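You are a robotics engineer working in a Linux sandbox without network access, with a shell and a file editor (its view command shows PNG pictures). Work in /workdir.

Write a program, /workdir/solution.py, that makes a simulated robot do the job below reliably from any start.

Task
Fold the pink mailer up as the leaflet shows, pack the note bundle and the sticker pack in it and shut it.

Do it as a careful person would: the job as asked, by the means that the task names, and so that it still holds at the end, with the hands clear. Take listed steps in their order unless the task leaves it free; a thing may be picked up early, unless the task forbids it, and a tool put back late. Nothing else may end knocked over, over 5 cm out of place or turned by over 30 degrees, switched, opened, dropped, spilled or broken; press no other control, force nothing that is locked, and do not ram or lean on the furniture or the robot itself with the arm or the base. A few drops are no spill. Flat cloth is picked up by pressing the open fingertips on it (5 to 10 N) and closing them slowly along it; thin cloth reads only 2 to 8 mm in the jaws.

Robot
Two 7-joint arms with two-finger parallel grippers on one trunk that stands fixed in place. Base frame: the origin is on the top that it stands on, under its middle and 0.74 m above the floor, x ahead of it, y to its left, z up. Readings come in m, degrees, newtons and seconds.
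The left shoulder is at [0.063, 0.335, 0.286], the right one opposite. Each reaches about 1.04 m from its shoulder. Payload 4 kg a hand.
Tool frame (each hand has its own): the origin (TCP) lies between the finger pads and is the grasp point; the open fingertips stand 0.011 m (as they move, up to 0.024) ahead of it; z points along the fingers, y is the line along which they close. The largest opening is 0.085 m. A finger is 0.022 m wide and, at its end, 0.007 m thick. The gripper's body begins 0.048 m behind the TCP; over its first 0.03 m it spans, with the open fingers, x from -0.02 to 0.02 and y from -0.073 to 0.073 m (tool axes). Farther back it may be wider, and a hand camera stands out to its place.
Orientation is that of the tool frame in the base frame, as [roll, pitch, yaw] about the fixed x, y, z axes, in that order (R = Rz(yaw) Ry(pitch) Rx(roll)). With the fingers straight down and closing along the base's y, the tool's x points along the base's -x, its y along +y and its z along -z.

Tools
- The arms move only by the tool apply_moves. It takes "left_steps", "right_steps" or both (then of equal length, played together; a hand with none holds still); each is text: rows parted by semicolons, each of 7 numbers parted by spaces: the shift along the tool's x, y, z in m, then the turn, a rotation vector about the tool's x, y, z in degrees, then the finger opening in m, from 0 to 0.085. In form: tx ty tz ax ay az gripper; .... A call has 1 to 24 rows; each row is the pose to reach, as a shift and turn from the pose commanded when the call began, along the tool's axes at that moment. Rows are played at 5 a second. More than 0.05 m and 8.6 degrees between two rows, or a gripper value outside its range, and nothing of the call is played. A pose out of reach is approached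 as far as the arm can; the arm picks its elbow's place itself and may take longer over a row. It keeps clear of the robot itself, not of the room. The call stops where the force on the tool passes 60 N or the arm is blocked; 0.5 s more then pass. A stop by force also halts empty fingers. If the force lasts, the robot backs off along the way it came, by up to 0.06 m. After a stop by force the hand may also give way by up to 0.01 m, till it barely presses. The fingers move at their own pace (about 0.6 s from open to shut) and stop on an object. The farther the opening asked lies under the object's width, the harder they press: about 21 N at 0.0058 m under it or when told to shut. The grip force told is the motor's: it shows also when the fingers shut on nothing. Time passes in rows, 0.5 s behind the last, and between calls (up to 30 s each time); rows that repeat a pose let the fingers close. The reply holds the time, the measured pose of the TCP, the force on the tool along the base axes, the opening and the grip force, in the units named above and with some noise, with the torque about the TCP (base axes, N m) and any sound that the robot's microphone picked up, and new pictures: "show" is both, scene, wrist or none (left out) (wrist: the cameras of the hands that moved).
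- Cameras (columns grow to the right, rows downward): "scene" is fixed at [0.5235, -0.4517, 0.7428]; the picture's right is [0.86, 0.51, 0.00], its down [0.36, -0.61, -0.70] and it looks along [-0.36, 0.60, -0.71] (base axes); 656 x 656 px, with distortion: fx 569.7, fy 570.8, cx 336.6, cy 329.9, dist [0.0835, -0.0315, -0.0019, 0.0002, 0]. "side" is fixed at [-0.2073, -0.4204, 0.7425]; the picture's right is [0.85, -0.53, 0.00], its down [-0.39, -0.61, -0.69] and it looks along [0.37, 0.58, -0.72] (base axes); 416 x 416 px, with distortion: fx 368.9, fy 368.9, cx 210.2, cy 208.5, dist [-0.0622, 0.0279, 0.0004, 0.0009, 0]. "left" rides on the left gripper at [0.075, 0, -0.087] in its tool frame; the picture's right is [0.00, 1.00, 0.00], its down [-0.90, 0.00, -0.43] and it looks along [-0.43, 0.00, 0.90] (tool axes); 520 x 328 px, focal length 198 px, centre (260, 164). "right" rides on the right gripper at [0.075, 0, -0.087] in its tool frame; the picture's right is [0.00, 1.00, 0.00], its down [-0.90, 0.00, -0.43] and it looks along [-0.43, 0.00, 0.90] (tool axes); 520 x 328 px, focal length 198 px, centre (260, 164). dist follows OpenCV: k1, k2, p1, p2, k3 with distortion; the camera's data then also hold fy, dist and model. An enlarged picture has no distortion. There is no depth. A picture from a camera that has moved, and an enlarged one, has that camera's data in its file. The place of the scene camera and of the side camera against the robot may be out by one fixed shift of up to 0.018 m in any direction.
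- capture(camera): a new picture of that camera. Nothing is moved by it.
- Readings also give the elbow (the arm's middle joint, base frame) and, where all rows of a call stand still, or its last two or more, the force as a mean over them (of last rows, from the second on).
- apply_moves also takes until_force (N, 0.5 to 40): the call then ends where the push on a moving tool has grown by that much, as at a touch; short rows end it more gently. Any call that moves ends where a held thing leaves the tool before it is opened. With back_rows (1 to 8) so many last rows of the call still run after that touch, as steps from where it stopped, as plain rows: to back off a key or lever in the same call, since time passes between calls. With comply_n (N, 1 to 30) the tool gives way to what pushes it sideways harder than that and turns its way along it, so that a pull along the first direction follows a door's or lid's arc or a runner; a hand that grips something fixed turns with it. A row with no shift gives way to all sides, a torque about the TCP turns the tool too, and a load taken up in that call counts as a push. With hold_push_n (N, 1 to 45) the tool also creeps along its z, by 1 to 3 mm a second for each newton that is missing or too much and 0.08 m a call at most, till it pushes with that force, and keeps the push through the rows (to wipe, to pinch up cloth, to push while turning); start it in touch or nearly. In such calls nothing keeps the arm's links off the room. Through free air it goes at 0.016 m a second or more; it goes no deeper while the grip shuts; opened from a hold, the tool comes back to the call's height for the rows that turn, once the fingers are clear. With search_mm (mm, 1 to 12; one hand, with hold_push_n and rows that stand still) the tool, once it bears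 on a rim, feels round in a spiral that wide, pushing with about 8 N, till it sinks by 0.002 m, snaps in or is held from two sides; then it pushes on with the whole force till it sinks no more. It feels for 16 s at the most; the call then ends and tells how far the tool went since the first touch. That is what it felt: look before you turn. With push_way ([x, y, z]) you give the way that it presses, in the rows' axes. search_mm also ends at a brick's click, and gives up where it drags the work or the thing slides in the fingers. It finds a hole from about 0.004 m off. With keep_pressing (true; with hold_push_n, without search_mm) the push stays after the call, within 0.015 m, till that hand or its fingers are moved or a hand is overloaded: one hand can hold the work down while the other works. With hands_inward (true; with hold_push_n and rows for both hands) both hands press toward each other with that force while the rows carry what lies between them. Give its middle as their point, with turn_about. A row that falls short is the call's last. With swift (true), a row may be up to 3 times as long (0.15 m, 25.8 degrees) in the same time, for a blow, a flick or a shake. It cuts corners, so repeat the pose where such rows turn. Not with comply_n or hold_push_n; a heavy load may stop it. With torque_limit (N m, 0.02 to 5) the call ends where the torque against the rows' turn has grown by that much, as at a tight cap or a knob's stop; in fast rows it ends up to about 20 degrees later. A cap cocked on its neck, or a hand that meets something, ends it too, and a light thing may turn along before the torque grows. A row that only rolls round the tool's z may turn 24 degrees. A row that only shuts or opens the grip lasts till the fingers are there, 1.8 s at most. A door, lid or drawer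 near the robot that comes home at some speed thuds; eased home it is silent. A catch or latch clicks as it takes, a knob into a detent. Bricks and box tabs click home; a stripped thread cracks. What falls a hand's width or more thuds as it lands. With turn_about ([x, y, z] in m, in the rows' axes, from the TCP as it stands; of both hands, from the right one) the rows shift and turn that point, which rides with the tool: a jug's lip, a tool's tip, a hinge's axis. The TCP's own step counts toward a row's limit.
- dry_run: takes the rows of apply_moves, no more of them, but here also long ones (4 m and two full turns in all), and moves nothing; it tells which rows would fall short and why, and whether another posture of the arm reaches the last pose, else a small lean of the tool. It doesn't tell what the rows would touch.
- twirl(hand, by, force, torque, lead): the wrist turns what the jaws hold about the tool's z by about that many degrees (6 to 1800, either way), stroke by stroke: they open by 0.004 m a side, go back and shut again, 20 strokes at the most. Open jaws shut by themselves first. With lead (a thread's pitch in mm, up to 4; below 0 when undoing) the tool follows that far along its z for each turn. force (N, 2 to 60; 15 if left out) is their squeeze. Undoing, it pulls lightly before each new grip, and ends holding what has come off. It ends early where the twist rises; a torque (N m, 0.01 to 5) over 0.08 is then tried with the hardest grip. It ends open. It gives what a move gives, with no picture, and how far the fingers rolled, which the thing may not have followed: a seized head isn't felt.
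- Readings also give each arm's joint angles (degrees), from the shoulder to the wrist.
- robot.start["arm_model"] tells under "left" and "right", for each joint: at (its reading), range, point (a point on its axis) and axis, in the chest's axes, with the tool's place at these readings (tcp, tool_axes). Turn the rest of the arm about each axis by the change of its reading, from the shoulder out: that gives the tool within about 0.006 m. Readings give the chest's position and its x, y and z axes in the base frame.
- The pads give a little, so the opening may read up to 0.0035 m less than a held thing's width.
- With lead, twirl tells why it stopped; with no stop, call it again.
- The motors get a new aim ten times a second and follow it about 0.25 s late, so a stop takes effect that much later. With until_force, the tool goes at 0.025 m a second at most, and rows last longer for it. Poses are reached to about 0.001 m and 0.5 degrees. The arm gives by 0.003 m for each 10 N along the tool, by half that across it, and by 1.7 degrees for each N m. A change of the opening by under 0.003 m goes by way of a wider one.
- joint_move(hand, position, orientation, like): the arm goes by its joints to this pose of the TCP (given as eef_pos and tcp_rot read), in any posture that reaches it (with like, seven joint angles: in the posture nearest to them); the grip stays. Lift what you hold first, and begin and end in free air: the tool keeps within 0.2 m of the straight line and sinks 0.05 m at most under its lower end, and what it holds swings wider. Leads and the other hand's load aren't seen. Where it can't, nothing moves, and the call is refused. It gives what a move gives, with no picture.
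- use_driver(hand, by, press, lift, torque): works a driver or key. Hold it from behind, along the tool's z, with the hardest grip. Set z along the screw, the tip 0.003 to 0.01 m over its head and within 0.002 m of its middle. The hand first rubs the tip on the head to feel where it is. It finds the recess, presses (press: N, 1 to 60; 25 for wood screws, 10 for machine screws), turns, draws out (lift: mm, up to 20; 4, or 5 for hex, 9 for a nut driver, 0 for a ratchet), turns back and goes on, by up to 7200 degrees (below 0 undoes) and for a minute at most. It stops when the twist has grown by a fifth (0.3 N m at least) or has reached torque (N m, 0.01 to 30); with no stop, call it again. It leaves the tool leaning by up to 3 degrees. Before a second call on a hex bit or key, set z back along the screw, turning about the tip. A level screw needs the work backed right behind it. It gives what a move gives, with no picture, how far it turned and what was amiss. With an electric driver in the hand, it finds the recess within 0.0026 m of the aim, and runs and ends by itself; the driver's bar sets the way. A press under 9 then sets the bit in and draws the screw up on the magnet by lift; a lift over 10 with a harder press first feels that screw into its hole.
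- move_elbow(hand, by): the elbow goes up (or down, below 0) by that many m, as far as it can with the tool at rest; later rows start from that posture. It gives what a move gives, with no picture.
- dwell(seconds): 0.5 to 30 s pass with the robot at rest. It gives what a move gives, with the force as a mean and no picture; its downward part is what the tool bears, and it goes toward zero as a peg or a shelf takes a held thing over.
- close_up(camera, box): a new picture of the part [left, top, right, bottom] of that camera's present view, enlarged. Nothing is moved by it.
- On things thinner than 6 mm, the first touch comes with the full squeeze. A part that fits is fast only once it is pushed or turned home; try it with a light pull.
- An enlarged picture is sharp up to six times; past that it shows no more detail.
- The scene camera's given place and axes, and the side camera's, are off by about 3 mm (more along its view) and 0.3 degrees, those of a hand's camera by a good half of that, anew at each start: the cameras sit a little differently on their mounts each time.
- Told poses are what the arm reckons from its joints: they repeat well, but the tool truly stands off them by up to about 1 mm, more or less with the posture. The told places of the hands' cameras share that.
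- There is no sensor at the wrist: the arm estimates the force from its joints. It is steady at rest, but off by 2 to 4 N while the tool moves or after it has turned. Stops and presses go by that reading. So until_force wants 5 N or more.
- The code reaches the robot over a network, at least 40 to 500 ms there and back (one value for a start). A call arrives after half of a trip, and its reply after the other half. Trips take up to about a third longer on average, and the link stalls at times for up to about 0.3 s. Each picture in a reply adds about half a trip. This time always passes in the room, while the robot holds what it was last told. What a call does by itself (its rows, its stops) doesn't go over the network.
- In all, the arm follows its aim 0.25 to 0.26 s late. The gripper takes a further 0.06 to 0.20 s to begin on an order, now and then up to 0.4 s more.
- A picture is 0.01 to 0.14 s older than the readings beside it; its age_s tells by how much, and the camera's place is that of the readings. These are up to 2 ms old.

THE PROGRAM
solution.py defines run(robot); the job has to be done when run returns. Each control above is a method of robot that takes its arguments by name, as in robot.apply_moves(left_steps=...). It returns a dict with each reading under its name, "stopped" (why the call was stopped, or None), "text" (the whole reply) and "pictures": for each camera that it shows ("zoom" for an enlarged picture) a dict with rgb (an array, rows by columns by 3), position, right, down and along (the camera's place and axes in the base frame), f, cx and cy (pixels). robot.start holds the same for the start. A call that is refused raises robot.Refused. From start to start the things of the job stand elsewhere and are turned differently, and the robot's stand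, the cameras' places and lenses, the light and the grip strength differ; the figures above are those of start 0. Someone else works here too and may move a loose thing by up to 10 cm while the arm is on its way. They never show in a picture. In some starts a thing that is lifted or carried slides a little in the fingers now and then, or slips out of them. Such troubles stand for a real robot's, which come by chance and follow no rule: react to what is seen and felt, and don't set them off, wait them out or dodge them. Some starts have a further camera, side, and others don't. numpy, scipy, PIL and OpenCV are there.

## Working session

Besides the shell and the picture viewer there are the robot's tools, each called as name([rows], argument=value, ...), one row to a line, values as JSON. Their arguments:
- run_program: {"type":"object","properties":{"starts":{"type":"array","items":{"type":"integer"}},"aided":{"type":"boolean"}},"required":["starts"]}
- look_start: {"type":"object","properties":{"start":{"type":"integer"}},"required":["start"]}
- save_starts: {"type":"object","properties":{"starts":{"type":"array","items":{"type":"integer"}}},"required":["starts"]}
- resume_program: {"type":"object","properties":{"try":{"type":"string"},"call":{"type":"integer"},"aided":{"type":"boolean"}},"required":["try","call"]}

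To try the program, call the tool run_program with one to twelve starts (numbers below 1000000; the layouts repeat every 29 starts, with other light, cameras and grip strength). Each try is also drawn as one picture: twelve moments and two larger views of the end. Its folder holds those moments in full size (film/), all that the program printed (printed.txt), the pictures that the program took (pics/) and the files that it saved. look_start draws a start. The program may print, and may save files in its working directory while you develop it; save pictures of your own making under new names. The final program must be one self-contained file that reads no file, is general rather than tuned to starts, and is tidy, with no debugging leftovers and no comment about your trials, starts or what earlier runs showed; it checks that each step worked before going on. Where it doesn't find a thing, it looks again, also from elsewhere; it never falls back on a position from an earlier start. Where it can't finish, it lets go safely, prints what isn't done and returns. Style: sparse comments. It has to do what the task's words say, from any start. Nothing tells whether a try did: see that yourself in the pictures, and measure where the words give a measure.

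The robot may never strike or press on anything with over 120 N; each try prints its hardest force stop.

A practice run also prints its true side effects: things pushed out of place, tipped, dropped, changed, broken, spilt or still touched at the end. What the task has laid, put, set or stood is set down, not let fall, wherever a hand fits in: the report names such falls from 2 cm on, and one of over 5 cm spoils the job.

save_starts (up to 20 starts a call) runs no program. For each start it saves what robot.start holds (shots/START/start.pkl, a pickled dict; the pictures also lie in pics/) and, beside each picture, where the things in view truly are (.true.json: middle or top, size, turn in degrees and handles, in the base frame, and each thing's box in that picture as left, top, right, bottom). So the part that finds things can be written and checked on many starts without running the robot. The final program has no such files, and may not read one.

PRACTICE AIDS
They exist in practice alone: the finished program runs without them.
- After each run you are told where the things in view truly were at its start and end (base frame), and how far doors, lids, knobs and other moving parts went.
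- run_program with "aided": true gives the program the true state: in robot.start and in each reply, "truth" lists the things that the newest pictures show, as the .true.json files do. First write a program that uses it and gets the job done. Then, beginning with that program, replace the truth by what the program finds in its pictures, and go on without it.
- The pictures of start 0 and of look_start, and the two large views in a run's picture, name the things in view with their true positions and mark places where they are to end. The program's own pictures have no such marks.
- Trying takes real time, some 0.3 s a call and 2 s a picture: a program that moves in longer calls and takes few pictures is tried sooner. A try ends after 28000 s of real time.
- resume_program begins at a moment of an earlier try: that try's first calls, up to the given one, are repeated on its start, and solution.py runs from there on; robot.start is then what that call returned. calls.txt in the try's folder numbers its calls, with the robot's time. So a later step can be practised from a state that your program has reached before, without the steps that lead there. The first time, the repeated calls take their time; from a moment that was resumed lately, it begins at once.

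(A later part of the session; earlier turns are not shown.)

View /workdir/tmp/m.png

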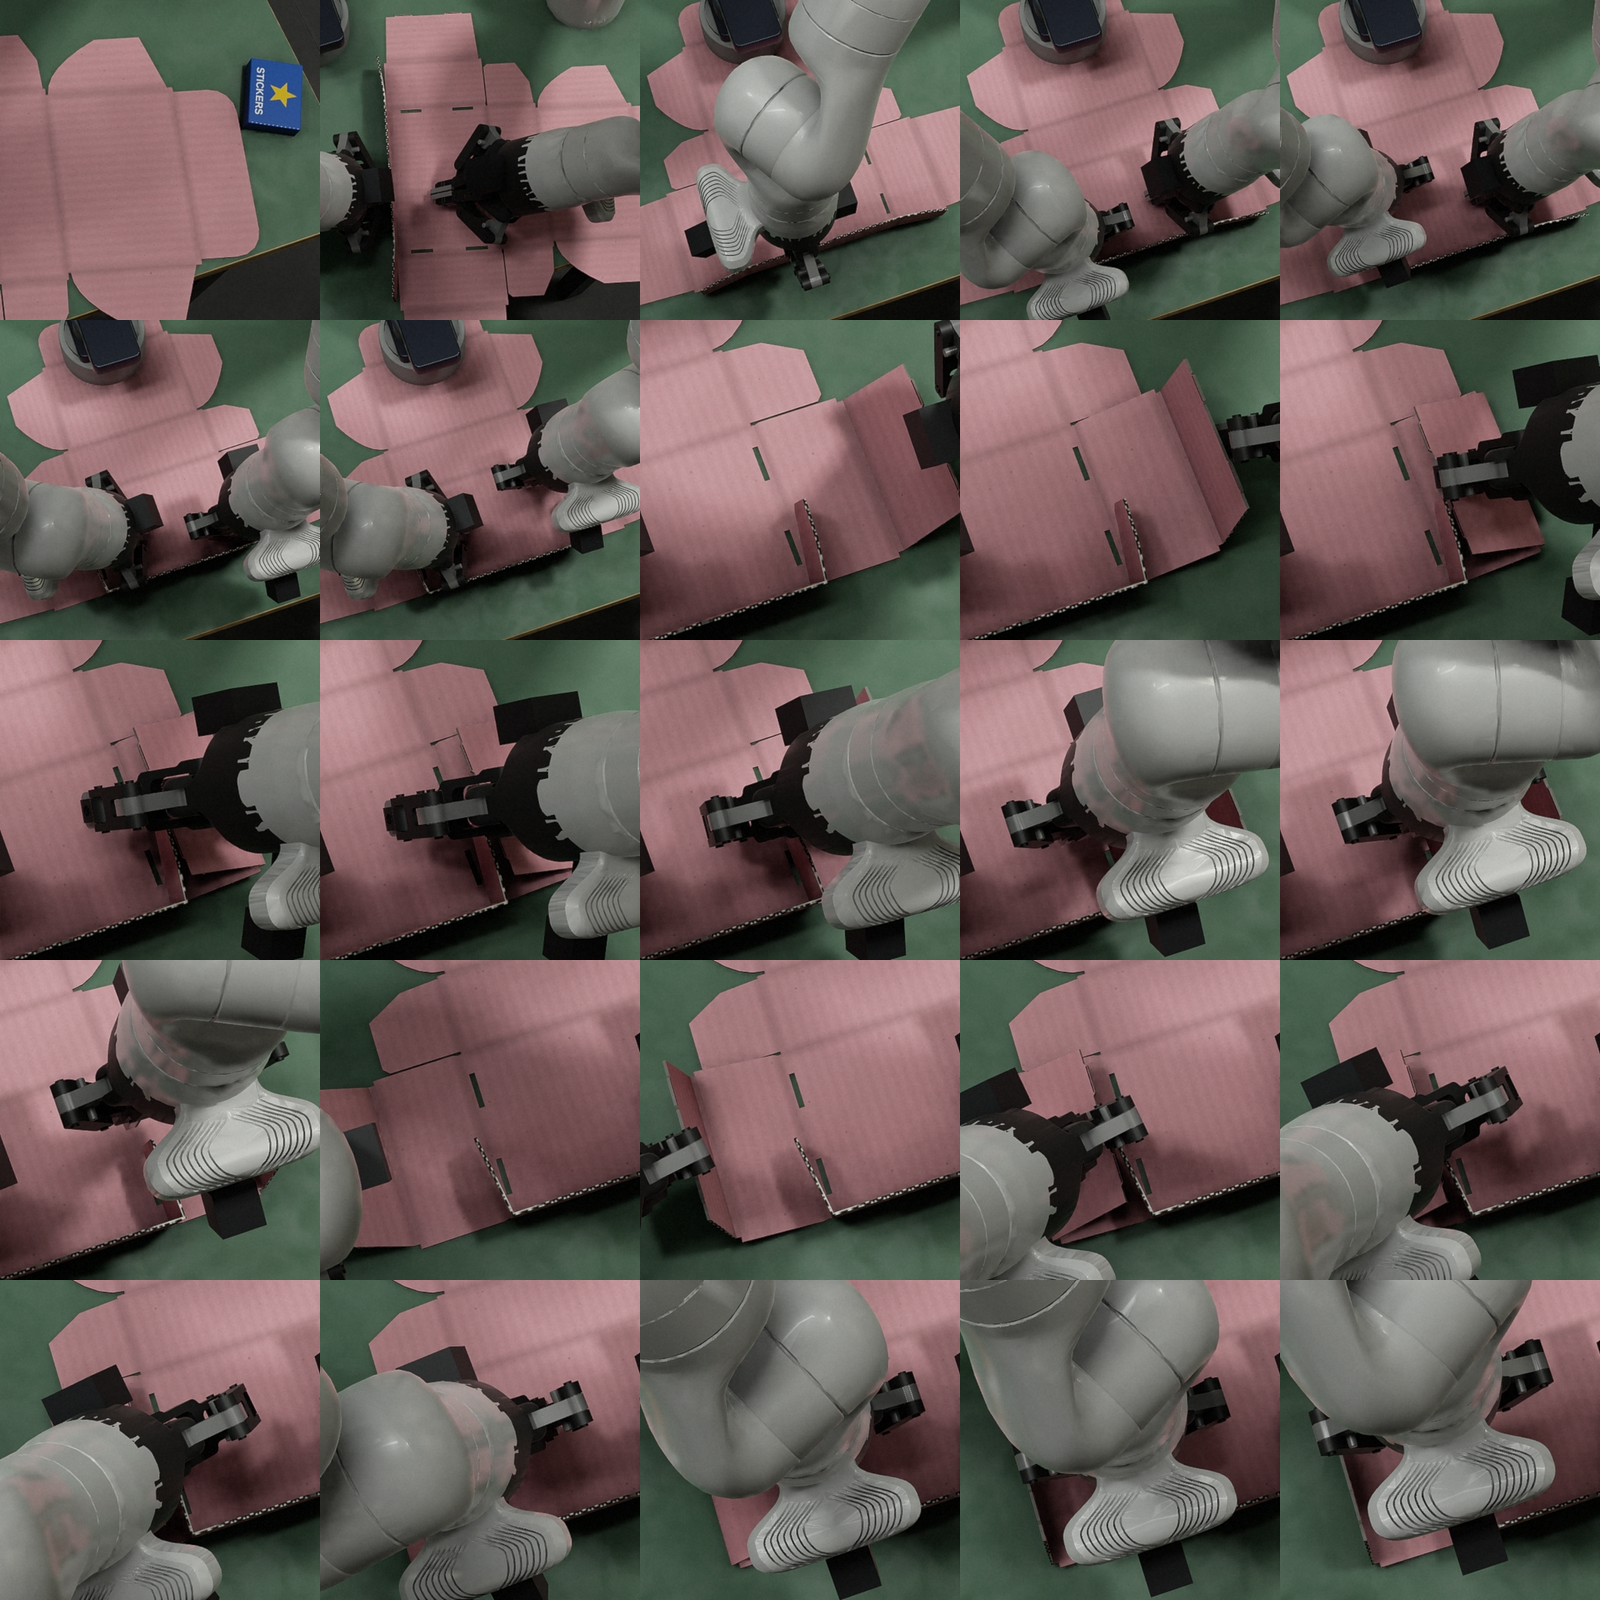

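```bash
cd /workdir && ls -la . src exp tmp runs
```

```text
.:
total 84
drwxr-xr-x 10 agent agent  4096 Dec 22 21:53 .
drwxr-xr-x 22 root  root   4096 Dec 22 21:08 ..
drwxr-xr-x  2 agent agent  4096 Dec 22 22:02 exp
-rwxr-xr-x  1 agent agent    73 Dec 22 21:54 mk.sh
drwxr-xr-x  2 agent agent  4096 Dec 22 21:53 old
drwxr-xr-x  2 agent agent  4096 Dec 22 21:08 pics
drwxr-xr-x 19 agent agent  4096 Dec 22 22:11 runs
drwxr-xr-x 31 agent agent  4096 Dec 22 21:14 shots
-rw-r--r--  1 agent agent 32547 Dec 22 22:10 solution.py
drwxr-xr-x  2 agent agent  4096 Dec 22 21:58 src
drwxr-xr-x  3 agent agent  4096 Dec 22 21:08 start0
drwxr-xr-x  2 agent agent  4096 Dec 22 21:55 tmp

exp:
total 16
drwxr-xr-x  2 agent agent 4096 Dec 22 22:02 .
drwxr-xr-x 10 agent agent 4096 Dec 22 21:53 ..
-rw-r--r--  1 agent agent  409 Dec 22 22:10 a1.py
-rw-r--r--  1 agent agent  919 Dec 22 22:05 a2.py

runs:
total 76
drwxr-xr-x 19 agent agent 4096 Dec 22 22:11 .
drwxr-xr-x 10 agent agent 4096 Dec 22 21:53 ..
drwxr-xr-x  4 agent agent 4096 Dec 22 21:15 003_start8
drwxr-xr-x  4 agent agent 4096 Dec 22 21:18 004_start6
drwxr-xr-x  4 agent agent 4096 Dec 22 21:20 005_start6
drwxr-xr-x  4 agent agent 4096 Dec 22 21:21 006_start6
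drwxr-xr-x  4 agent agent 4096 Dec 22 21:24 007_start6
drwxr-xr-x  4 agent agent 4096 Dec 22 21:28 008_start6
drwxr-xr-x  4 agent agent 4096 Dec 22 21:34 009_start6
drwxr-xr-x  4 agent agent 4096 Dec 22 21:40 010_start14
drwxr-xr-x  4 agent agent 4096 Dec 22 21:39 010_start3
drwxr-xr-x  4 agent agent 4096 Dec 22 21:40 010_start9
drwxr-xr-x  4 agent agent 4096 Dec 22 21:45 011_start6
drwxr-xr-x  4 agent agent 4096 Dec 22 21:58 012_start24
drwxr-xr-x  4 agent agent 4096 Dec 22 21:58 012_start28
drwxr-xr-x  4 agent agent 4096 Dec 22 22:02 013_start24
drwxr-xr-x  4 agent agent 4096 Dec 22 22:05 014_start24
drwxr-xr-x  4 agent agent 4096 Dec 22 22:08 015_start24
drwxr-xr-x  4 agent agent 4096 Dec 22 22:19 016_start24

src:
total 52
drwxr-xr-x  2 agent agent 4096 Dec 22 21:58 .
drwxr-xr-x 10 agent agent 4096 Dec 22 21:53 ..
-rw-r--r--  1 agent agent 2866 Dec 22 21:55 10_math.py
-rw-r--r--  1 agent agent 3613 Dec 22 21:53 20_body.py
-rw-r--r--  1 agent agent 3220 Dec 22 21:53 30_card.py
-rw-r--r--  1 agent agent 8459 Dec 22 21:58 40_arms.py
-rw-r--r--  1 agent agent 4435 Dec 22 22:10 60_paths.py
-rw-r--r--  1 agent agent 5856 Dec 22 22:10 70_job.py
-rw-r--r--  1 agent agent 3689 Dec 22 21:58 dev.py

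tmp:
total 3440
drwxr-xr-x  2 agent agent    4096 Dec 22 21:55 .
drwxr-xr-x 10 agent agent    4096 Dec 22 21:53 ..
-rw-r--r--  1 agent agent    1991 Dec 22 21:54 fake.py
-rw-r--r--  1 agent agent     435 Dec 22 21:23 k.py
-rwxr-xr-x  1 agent agent     286 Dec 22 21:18 last.sh
-rw-r--r--  1 agent agent 3470168 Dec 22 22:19 m.png
-rw-r--r--  1 agent agent     523 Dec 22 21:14 mont.py
-rw-r--r--  1 agent agent     518 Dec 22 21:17 rect.py
-rw-r--r--  1 agent agent     647 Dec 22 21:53 t1.py
-rw-r--r--  1 agent agent     686 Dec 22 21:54 t2.py
-rw-r--r--  1 agent agent     500 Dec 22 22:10 t3.py
-rw-r--r--  1 agent agent    1023 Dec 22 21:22 top.py
-rw-r--r--  1 agent agent    1245 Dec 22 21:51 tri.py
```

```bash
cd /workdir && cat src/10_math.py src/20_body.py src/30_card.py
```

```text
import re
from itertools import permutations, product
from typing import NamedTuple

import cv2
import numpy as np
from scipy.spatial.distance import cdist
from scipy.spatial.transform import Rotation

HANDS = ('left', 'right')
OTHER = {'left': 'right', 'right': 'left'}
SIGN = {'left': 1, 'right': -1}
X, Y, Z = np.eye(3)
MM = 0.001


class Trouble(Exception):
    """A step could not be done."""


def unit(v):
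    v = np.asarray(v, float)
    return v / np.linalg.norm(v)


def cos(deg):
    return np.cos(np.radians(deg))


def sin(deg):
    return np.sin(np.radians(deg))


def wrap(deg):
    return (np.asarray(deg) + 180) % 360 - 180


def heading(v):
    return float(np.degrees(np.arctan2(v[1], v[0])))


def rot(axis, deg):
    x, y, z = unit(axis)
    k = np.array([[0, -z, y], [z, 0, -x], [-y, x, 0]])
    return np.eye(3) + sin(deg) * k + (1 - cos(deg)) * k @ k


def upright(azimuth, lean=(0, 0)):
    """Tool axes with the fingers down, the camera toward azimuth and the wrist leaning by so many degrees in x, y."""
    c, s = cos(azimuth), sin(azimuth)
    R = np.array([[c, s, 0], [s, -c, 0], [0, 0, -1.0]])
    angle = np.hypot(*lean)
    return rot([-lean[1], lean[0], 0], angle) @ R if angle > 1e-6 else R


def azimuth_and_lean(R):
    up = -R[:, 2]
    lean = up[:2] / (np.hypot(*up[:2]) + 1e-12) * np.degrees(np.arccos(np.clip(up[2], -1, 1)))
    return -heading(upright(0, lean).T @ R[:, 0]), lean


def tip_ahead(width):
    """How far the fingertips stand ahead of the TCP at this opening."""
    return float(np.sqrt(0.0571 ** 2 - (width / 2 - 0.0053) ** 2) - 0.0326)


class Pose(NamedTuple):
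    p: np.ndarray
    R: np.ndarray
    width: float

    @property
    def tip(self):
        return self.p + self.R[:, 2] * tip_ahead(self.width)

    def shifted(self, by):
        return self._replace(p=self.p + by)

    def raised(self, mm):
        return self.shifted(Z * mm * MM)

    def backed(self, mm):
        return self.shifted(-self.R[:, 2] * mm * MM)

    def opened(self, mm):
        return self._replace(width=mm * MM)

    def pressing(self, newtons):
        """The aim at which the arm's give makes it press straight down with this force."""
        return self.shifted(self.R @ (np.array([0.15, 0.15, 0.3]) * MM * (self.R.T @ -Z) * newtons))


class Frame(NamedTuple):
    """A place on the table. Points in it are given in mm."""
    x: float
    y: float
    yaw: float

    def at(self, points):
        return np.asarray(points, float) * MM @ rot(Z, self.yaw).T + [self.x, self.y, 0]

    def local(self, points):
        return (np.asarray(points) - [self.x, self.y, 0]) @ rot(Z, self.yaw) / MM

    def pose(self, tip, azimuth, lean=(0, 0), width=0):
        R = rot(Z, self.yaw) @ upright(azimuth, lean)
        return Pose(self.at(tip) - R[:, 2] * tip_ahead(width * MM), R, width * MM)


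TABLE = Frame(0, 0, 0)


# ---------------------------------------------------------------- the robot's body

UPPER_ARM, FOREARM, WRIST = 0.4208, 0.3143, 0.3095
SHOULDER = {hand: np.array([0.06, 0.33 * SIGN[hand], 0.2857]) for hand in HANDS}
CAMERA_AT = np.array([0.075, 0.0, -0.087])
CAMERA_AXES = np.array([[0, 1, 0], [-0.902, 0, -0.431], [-0.431, 0, 0.902]]).T
HAND_BALLS = MM * np.array([
    [0, 20, -72, 22], [0, -20, -72, 22], [0, 0, -125, 42], [0, 0, -165, 46], [0, 0, -210, 46], [0, 0, -260, 48],
    [0, 0, -310, 60], [-40, 0, -95, 20], [-40, 0, -112, 20], [81, 0, -100, 23], [52, 0, -110, 14],
    [58, 27, -154, 25], [58, -27, -154, 25], [58, 0, -154, 25]])


def chain(a, b, radius, count):
    return np.c_[np.linspace(a, b, count), np.full(count, radius)]


POST = np.vstack([chain([0, 0, 0.02], [0, 0, 0.06], 0.052, 3), chain([0, 0, 0.12], [-0.16, 0, 0.6], 0.025, 16)]
                 + [chain([-0.08, y, 0.108], [0.058, y, 0.108], 0.019, 8) for y in (-0.017, 0.017)])


def posture(hand, pose):
    """The elbow's place, the last joint's angle and the margin (degrees) left to the elbow's and wrist's limits."""
    w = pose.p - WRIST * pose.R[:, 2] - SHOULDER[hand]
    d = np.clip(np.linalg.norm(w), 0.15, UPPER_ARM + FOREARM - 0.001)
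    n = unit(w)
    along = (UPPER_ARM ** 2 - FOREARM ** 2 + d * d) / (2 * d)
    elbow = along * n + np.sqrt(UPPER_ARM ** 2 - along ** 2) * unit(Z - n * n[2] + 1e-9)
    fore = unit(n * d - elbow)
    bend = np.degrees(np.arccos(fore @ elbow / UPPER_ARM))
    flex = np.degrees(np.arccos(np.clip(fore @ pose.R[:, 2], -1, 1)))
    roll = SIGN[hand] * -heading(pose.R.T @ fore)
    return elbow + SHOULDER[hand], roll, min(144 - bend, bend - 25, 115 - flex, flex - 12)


def hand_balls(pose):
    half, tip = pose.width / 2, tip_ahead(pose.width)
    pivot = np.array([0, half + 0.018, tip - 0.053, 0.015])
    knuckle = np.array([0, 0.046 + 0.2 * half, -0.062 - 0.35 * half, 0.019])
    finger = np.array([[0, half + 0.001, tip - 0.011, 0.011], [0, half + 0.002, tip - 0.029, 0.012],
                       pivot, (pivot + knuckle) / 2, knuckle])
    balls = np.vstack([finger, finger * [1, -1, 1, 1], HAND_BALLS])
    return np.c_[balls[:, :3] @ pose.R.T + pose.p, balls[:, 3]]


def moving_balls(hand, pose):
    return np.vstack([hand_balls(pose), chain(pose.p - WRIST * pose.R[:, 2], posture(hand, pose)[0], 0.055, 7)])


def pedestal(hand):
    return chain(SHOULDER[hand] * [1, 1, 0], SHOULDER[hand], 0.055, 7)


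def arm_balls(hand, pose):
    return np.vstack([moving_balls(hand, pose), chain(SHOULDER[hand], posture(hand, pose)[0], 0.065, 8)])


FIXTURES = np.vstack([POST, pedestal('left'), pedestal('right')])


def gap(a, b):
    if not len(a) or not len(b):
        return 1.0
    return float((cdist(a[:, :3], b[:, :3]) - a[:, 3:] - b[:, 3]).min())


def comfort(hand, path):
    """Above 0 where a hand can follow these poses clear of its limits and the robot; 1 is ample."""
    _, rolls, margins = zip(*(posture(hand, pose) for pose in path))
    rolls = np.degrees(np.unwrap(np.radians(rolls)))
    room = min(gap(hand_balls(pose), FIXTURES) for pose in path)
    return min(min(margins) / 8, (168 - np.abs(rolls).max()) / 25, (room - 0.004) / 0.025, 1.0)


def sprawl(path):
    """How far the hand strays low down beyond the cleared part of the table, where other things may stand."""
    balls = np.vstack([hand_balls(pose) for pose in path])
    x, y, z, r = balls[balls[:, 2] - balls[:, 3] < 0.27].T
    return float(np.max([x + r - 0.40 - 0.3 * z, -0.07 - x + r, np.abs(y) + r - 0.39 - 2 * np.maximum(z - r - 0.13, 0)],
                        initial=0.0))


# ---------------------------------------------------------------- the mailer
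# Its frame: x along the front wall, y toward the lid, mm. A side is +1 or -1, the sign of x.

THICK = 1.6


class Panel(NamedTuple):
    parent: object
    outward: tuple
    hinge: float
    outline: np.ndarray


def _panels():
    def both(half):
        return np.array(half + [(-x, y) for x, y in reversed(half)], float)

    notch = [(10 * cos(a), -112.3 + 10 * sin(a)) for a in (0, 35, 70)]
    corner = [(53.3 + 20 * cos(a), 252.5 + 20 * sin(a)) for a in (0, 30, 60, 90)]
    panels = {
        'base': Panel(None, (0, 0), 0, both([(85.7, -56), (85.7, 56)])),
        'front': Panel('base', (0, -1), 56, both([(83.5, -56), (83.5, -112.3)] + notch)),
        'back': Panel('base', (0, 1), 56, both([(83.5, 56), (83.5, 112.9)])),
        'lid': Panel('back', (0, 1), 112.9, both([(77.5, 112.9), (77.5, 222.4)])),
        'flap': Panel('lid', (0, 1), 222.4, both([(73.3, 222.4)] + corner))}
    ear = np.array([(83.5, 57.5), (130.5, 57.5), (134.5, 61.5), (134.5, 95.5), (110, 109.3), (83.5, 111.3)])
    wing = np.array([(77.5, 114), (90, 117), (100, 123), (110, 134), (126, 161), (126, 199), (77.5, 217)])
    for s in (1, -1):
        def across(half):
            return both([(y, x) for x, y in half])[:, ::-1] * [s, 1]

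        panels['front ear', s] = Panel('front', (s, 0), 83.5, ear * [s, -1])
        panels['back ear', s] = Panel('back', (s, 0), 83.5, ear * [s, 1])
        panels['wing', s] = Panel('lid', (s, 0), 77.5, wing * [s, 1])
        panels['outer', s] = Panel('base', (s, 0), 85.7, across([(85.7, 56.3), (142.8, 56.3)]))
        panels['rim', s] = Panel(('outer', s), (s, 0), 142.8, across([(142.8, 54), (147.6, 54)]))
        panels['inner', s] = Panel(('rim', s), (s, 0), 147.6, across([(147.6, 53.5), (201.7, 50.5)]))
    return panels


PANELS = _panels()


def placements(angles):
    """For each panel, the turn and shift that take it from the flat blank to where these crease angles put it."""
    placed = {'base': (np.eye(3), Z * THICK / 2)}
    for name, panel in PANELS.items():
        if panel.parent:
            out = np.array([*panel.outward, 0.0])
            turn = rot([out[1], -out[0], 0], angles.get(name, 0.0))
            R, t = placed[panel.parent]
            placed[name] = (R @ turn, t + R @ (out - turn @ out) * panel.hinge)
    return placed


def on_panel(placement, points):
    R, t = placement
    return np.asarray(points, float) @ R[:, :2].T + t


def _dots(outline, step=12.0):
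    rim = [np.linspace(a, b, int(np.linalg.norm(b - a) / step) + 1, endpoint=False)
           for a, b in zip(outline, np.roll(outline, -1, 0))]
    low, high = outline.min(0), outline.max(0)
    grid = product(np.arange(low[0] + step, high[0], step), np.arange(low[1] + step, high[1], step))
    return np.vstack(rim + [p for p in grid if cv2.pointPolygonTest(outline.astype(np.float32), p, False) > 0])


DOTS = {name: _dots(panel.outline) for name, panel in PANELS.items()}


def card_balls(frame, angles, names=PANELS):
    placed = placements(angles)
    points = frame.at(np.vstack([on_panel(placed[name], DOTS[name]) for name in names]))
    return np.c_[points, np.full(len(points), 0.001)]
```

```bash
cd /workdir && cat src/40_arms.py src/60_paths.py
```

```text
# ---------------------------------------------------------------- moving the arms

REST = {hand: TABLE.pose((270, 170 * SIGN[hand], 200), 90 * SIGN[hand]) for hand in HANDS}
AWAY = {hand: TABLE.pose((330, 320 * SIGN[hand], 240), 60 * SIGN[hand]) for hand in HANDS}


def blend(a, b, f):
    turn = Rotation.from_matrix(a.R.T @ b.R).as_rotvec()
    return Pose(a.p + f * (b.p - a.p), a.R @ Rotation.from_rotvec(f * turn).as_matrix(),
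                a.width + f * (b.width - a.width))


def rows_between(a, b, step=0.045):
    turn = np.degrees(np.arccos(np.clip((np.trace(a.R.T @ b.R) - 1) / 2, -1, 1)))
    return max(np.linalg.norm(b.p - a.p) / step, turn / 8.2)


def swing(hand, a, b, roll, height, bulge):
    """Rows that lift the fingertips to a height, swing the wrist round its shoulder and come down on b."""
    ends = []
    for pose, joint in ((a, roll), (b, posture(hand, b)[1])):
        azimuth, lean = azimuth_and_lean(pose.R)
        w = pose.p - WRIST * pose.R[:, 2] - SHOULDER[hand]
        unwound = heading(w) - SIGN[hand] * joint
        ends.append([heading(w), np.hypot(*w[:2]), max(height, pose.tip[2]), unwound + wrap(azimuth - unwound),
                     *lean, pose.width, 180 * len(ends)])
    way = [a]
    for bearing, radius, level, azimuth, lx, ly, width, phase in np.linspace(*ends, 25):
        R = upright(azimuth, (lx, ly))
        wrist = SHOULDER[hand] + (radius + bulge * sin(phase)) * np.array([cos(bearing), sin(bearing), 0])
        pose = Pose(wrist + WRIST * R[:, 2], R, width)
        way.append(pose.shifted(Z * (level - pose.tip[2])))
    way.append(b)
    cost = np.cumsum([0] + [rows_between(p, q) + 1e-9 for p, q in zip(way, way[1:])])
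    marks = np.interp(np.linspace(0, cost[-1], int(cost[-1] * 1.02) + 2)[1:], cost, np.arange(len(way)))
    return [blend(way[int(m)], way[min(int(m) + 1, len(way) - 1)], m % 1) for m in marks]


def lack_of_room(gaps):
    """By how much a way comes nearer to something than 2 cm, or than its own ends are."""
    return np.clip(min(gaps[0], gaps[-1]) - 0.002, -0.008, 0.02) - min(gaps)


class Arms:
    def __init__(self, robot):
        self.robot = robot
        self.reading = robot.start
        self.aim = {hand: self.measured(hand) for hand in HANDS}

    def measured(self, hand):
        R = Rotation.from_euler('xyz', self.reading[hand + '_tcp_rot'], degrees=True).as_matrix()
        return Pose(np.array(self.reading[hand + '_eef_pos']), R, float(np.clip(self.reading[hand + '_width'], 0, 0.085)))

    def force(self, hand):
        return np.array(self.reading[hand + '_wrist_force'])

    def resync(self, hands):
        for hand in hands:
            self.aim[hand] = self.measured(hand)._replace(width=self.aim[hand].width)

    def _play(self, rows, **options):
        for hand, poses in rows.items():
            p, R, _ = self.aim[hand]
            options[hand + '_steps'] = '; '.join(' '.join('%.5f' % v for v in (
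                *R.T @ (pose.p - p), *Rotation.from_matrix(R.T @ pose.R).as_rotvec(degrees=True),
                np.clip(pose.width, 0, 0.085))) for pose in poses)
        self.reading = self.robot.apply_moves(**options)
        stop = self.reading['stopped']
        done = len(next(iter(rows.values())))
        if stop:
            told = re.search(r'in row (\d+)', self.reading['text'])
            done = min(done, int(told.group(1))) if told else done
        for hand, poses in rows.items():
            self.aim[hand] = poses[done - 1]
        if stop:
            self.resync(rows)
        return done, stop

    def move(self, paths, step=45, hold=0, **options):
        """Lead the hands through their poses in step with each other, by step mm a row; tells whether a touch ended it."""
        paths = {hand: [path] if isinstance(path, Pose) else list(path) for hand, path in paths.items()}
        rows = {hand: [self.aim[hand]] for hand in paths}
        for i in range(max(map(len, paths.values()))):
            legs = {hand: (rows[hand][-1], path[min(i, len(path) - 1)]) for hand, path in paths.items()}
            count = max(int(rows_between(a, b, step * MM) - 1e-6) + 1 for a, b in legs.values())
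            for hand, (a, b) in legs.items():
                rows[hand] += [blend(a, b, (k + 1) / count) for k in range(count)]
        rows = {hand: poses[1:] + poses[-1:] * hold for hand, poses in rows.items()}
        stops = 0
        while any(rows.values()):
            done, stop = self._play({hand: poses[:24] for hand, poses in rows.items()}, **options)
            if stop and 'left the tool' in str(stop) and stops < 8:
                stops, done = stops + 1, done - 1
                gaps = max(int(rows_between(self.aim[hand], poses[done], step * MM)) for hand, poses in rows.items())
                rows = {hand: [blend(self.aim[hand], poses[done], (k + 1) / (gaps + 1)) for k in range(gaps)] + poses[done:]
                        for hand, poses in rows.items()}
            elif stop and 'until_force' in options:
                return True
            elif stop:
                raise Trouble('a move was stopped: %s' % stop)
            else:
                rows = {hand: poses[done:] for hand, poses in rows.items()}
        return False

    def grip(self, widths, hold=1):
        self.move({hand: self.aim[hand].opened(mm) for hand, mm in widths.items()}, hold=hold)

    def _route(self, hand, start, goal, obstacles, floor):
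        """The first swing that keeps clear, or else the clearest one, with its lack of room."""
        roll = self.reading[hand + '_joint angles'][6] if start is self.aim[hand] else posture(hand, start)[1]
        routes = []
        for height, bulge in product((0.0, 0.07, 0.12, 0.18, 0.25), (0, 0.1)):
            rows = swing(hand, start, goal, roll, max(height, floor), bulge)
            balls = [moving_balls(hand, pose) for pose in [start] + rows]
            lack = max(lack_of_room([gap(b, group) for b in balls]) for group in obstacles)
            routes.append((max(lack, -MM * min(posture(hand, pose)[2] for pose in rows), 0), rows))
            if routes[-1][0] == 0:
                break
        return min(routes, key=lambda route: route[0])

    def _plans(self, goals, obstacles, floor):
        """Ways to the goals, each with its lack of room: together, in turn, or with one hand stepping aside first."""
        def in_turn(*legs):
            at, lack, moves = dict(self.aim), 0.0, []
            for hand, goal in legs:
                other = arm_balls(OTHER[hand], at[OTHER[hand]])
                route = self._route(hand, at[hand], goal, obstacles + [other], floor)
                at[hand], lack = goal, max(lack, route[0])
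                moves.append({hand: route[1]})
            return lack, moves

        if len(goals) == 2:
            lacks, ways = zip(*(self._route(hand, self.aim[hand], goals[hand], obstacles, floor) for hand in HANDS))
            spare = [max(map(len, ways)) - len(way) for way in ways]
            for waits in ((0, 0), spare, (spare[0] + 6, 0), (0, spare[1] + 6)):
                left, right = ([self.aim[hand]] * (wait + 1) + way for hand, wait, way in zip(HANDS, waits, ways))
                gaps = [gap(arm_balls('left', left[min(i, len(left) - 1)]), arm_balls('right', right[min(i, len(right) - 1)]))
                        for i in range(max(len(left), len(right)))]
                yield max(*lacks, lack_of_room(gaps)), [{'left': left[1:], 'right': right[1:]}]
        for order in permutations(goals.items()):
            yield in_turn(*order)
        ends = {**self.aim, **goals}
        for hand in HANDS:
            yield in_turn((hand, AWAY[hand]), (OTHER[hand], ends[OTHER[hand]]), (hand, ends[hand]))
        for out, back in product(permutations(AWAY.items()), permutations(ends.items())):
            yield in_turn(*out, *back)

    def travel(self, goals, obstacles, floor):
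        best = (np.inf, [])
        for plan in self._plans(goals, [FIXTURES] + obstacles, floor):
            best = min(best, plan, key=lambda p: p[0] + 0.001 * len(p[1]))
            if best[0] <= 0.003:
                break
        if best[0] > 0.014:
            raise Trouble('there is no clear way for the hands')
        for paths in best[1]:
            self.move(paths)
        self.resync(goals)
        for hand, goal in goals.items():
            if rows_between(self.aim[hand], goal, 0.012) > 0.6:
                raise Trouble('the %s hand fell short of its place' % hand)


# ---------------------------------------------------------------- finger paths

BACK_SPOT = Frame(0.215, 0.05, -15)
WORK_SPOT = Frame(0.225, 0.0, 90)
PAD = 11


def nudge(frame, outward, across, away, z, lean=0, sideways=0):
    """Shut fingers whose inner tip edge stands so far away along outward, leaning outward and sideways."""
    out = np.array(outward, float)
    side = np.abs(out[::-1])
    tip = out * (away + PAD * cos(lean)) + side * across
    return frame.pose((*tip, z - PAD * sin(lean) + 6.5 * abs(sin(sideways))), heading(out), out * lean + side * sideways)


def edge_lift(finger, hinge, length, bite=4):
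    """Press on the cut edge of a flat panel and carry it up by friction; then drop back under the raised edge."""
    edge, radius = hinge + length, length - bite
    lift = [finger(edge + 5, -0.8)] + [finger(edge - bite, -0.8)] * 2
    lift += [finger(hinge + radius * cos(a), radius * sin(a)) for a in (5, 10, 20, 30, 40, 50)]
    return finger(edge + 7, 12), lift, [finger(edge + 5, 40), finger(edge + 5, 2), finger(edge - 4, 2)]


def front_wall_paths(frame, across, sideways):
    def finger(away, z, lean=0):
        return nudge(frame, (0, -1), across, away, z, lean, sideways)

    def at(a):
        return finger(56 + 42 * cos(a), 42 * sin(a), min(30, a / 3))

    fold = [at(a) for a in range(28, 149, 10)]
    return (*edge_lift(finger, 56, 56.3), fold, [at(a) for a in (130, 110, 95, 85, 70)] + [finger(85, 75, 20)])


def back_wall_paths(frame):
    def finger(away, z, lean=0):
        return nudge(frame, (0, 1), 20, away, z, lean, 8)

    def at(a):
        return finger(57 + 40 * cos(a), 40 * sin(a), 35)

    scoop = [finger(262, 12, 10), finger(256, 28, 22)]
    scoop += [finger(away, z, 35) for away, z in ((240, 55), (205, 95), (165, 118), (127, 120), (96, 96), (73, 54))]
    return (*edge_lift(finger, 222.4, 50), scoop + [at(a) for a in (90, 100, 110, 120, 130, 140, 147, 153)],
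            [at(a) for a in (135, 120, 105)] + [finger(45, 70, 35), finger(20, 125, 35)],
            [finger(70, 125, 35), finger(120, 110, 35), finger(170, 100, 35)])


def ear_paths(frame, side, end):
    """Sweep an ear of the front (end -1) or back (end 1) wall round, well past square."""
    def at(a, reach=38):
        out = np.array([sin(a), cos(a)])
        clear = max(np.abs(out) @ [6.5, 11], np.abs(out) @ [11, 7.5]) + THICK / 2
        x, y = np.array([83.5 + reach * cos(a), 57 - reach * sin(a)]) + clear * out
        if end > 0:
            return frame.pose((side * x, y + 14 * max(0, cos(a)), 13), -90, (side * min(a, 120) / 10, -20 + a / 20))
        return frame.pose((side * x, -y, 12), -90, (side * 10, -8))

    return (at(-12, 65), [at(-15)] + [at(a) for a in range(0, 151, 15)] + [at(156)],
            [at(a) for a in (135, 115, 100, 85, 70)] + [at(55, 50)])


def side_wall_paths(frame, side):
    """Raise the outer wall, iron the inner wall over with the leading finger and close the other one up behind."""
    def finger(away, z):
        return nudge(frame, (side, 0), 0, away, z, 0, -16)

    def leading(x, z, lean, width, forward=20):
        R = rot(Y, side * lean) @ upright(-90, (0, -forward))
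        tip = (side * (x + width / 2 * cos(lean)), 0, z - width / 2 * sin(lean))
        return frame.pose(tip, *azimuth_and_lean(R), width)

    def straddling(a):
        lean = 25 * max(0, 1 - a / 70)
        x = 80 - 42 * cos(a)
        return leading(x, 61 - 46 * sin(a), lean, (86.5 - x) / cos(lean), 8 + lean * 0.48)

    ready, lift, _ = edge_lift(finger, 146, 55.7)
    under = [finger(210, 40), leading(222, 30, 10, 0), leading(220, 7, 10, 0)]
    scoop = [leading(*v, 0) for v in ((208, 7, 10), (198, 14, 20), (180, 38, 25), (160, 52, 25), (138, 55, 25),
                                      (118, 50, 25), (96, 46, 25))]
    iron = [leading(x, z, 25, 53) for x, z in ((96, 50), (92, 72), (78, 82), (62, 73), (49, 66))]
    return ready, lift, under, scoop, iron, [straddling(a) for a in range(0, 91, 10)]


def base_hold(frame, side):
    return frame.pose((-side * 30, -3, THICK), 90 + side * 90, (-side * 18, -9))


def glide(a, b, bulge=0.0, count=16):
    """Frames from a to b, shifting early and turning throughout."""
    turn = wrap(b.yaw - a.yaw)
    return [Frame(a.x + (b.x - a.x) * min(1, 3 * f) + bulge * min(1, 4 * f, 4 - 4 * f),
                  a.y + (b.y - a.y) * min(1, 3 * f), a.yaw + turn * f) for f in np.linspace(0, 1, count + 1)]
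```

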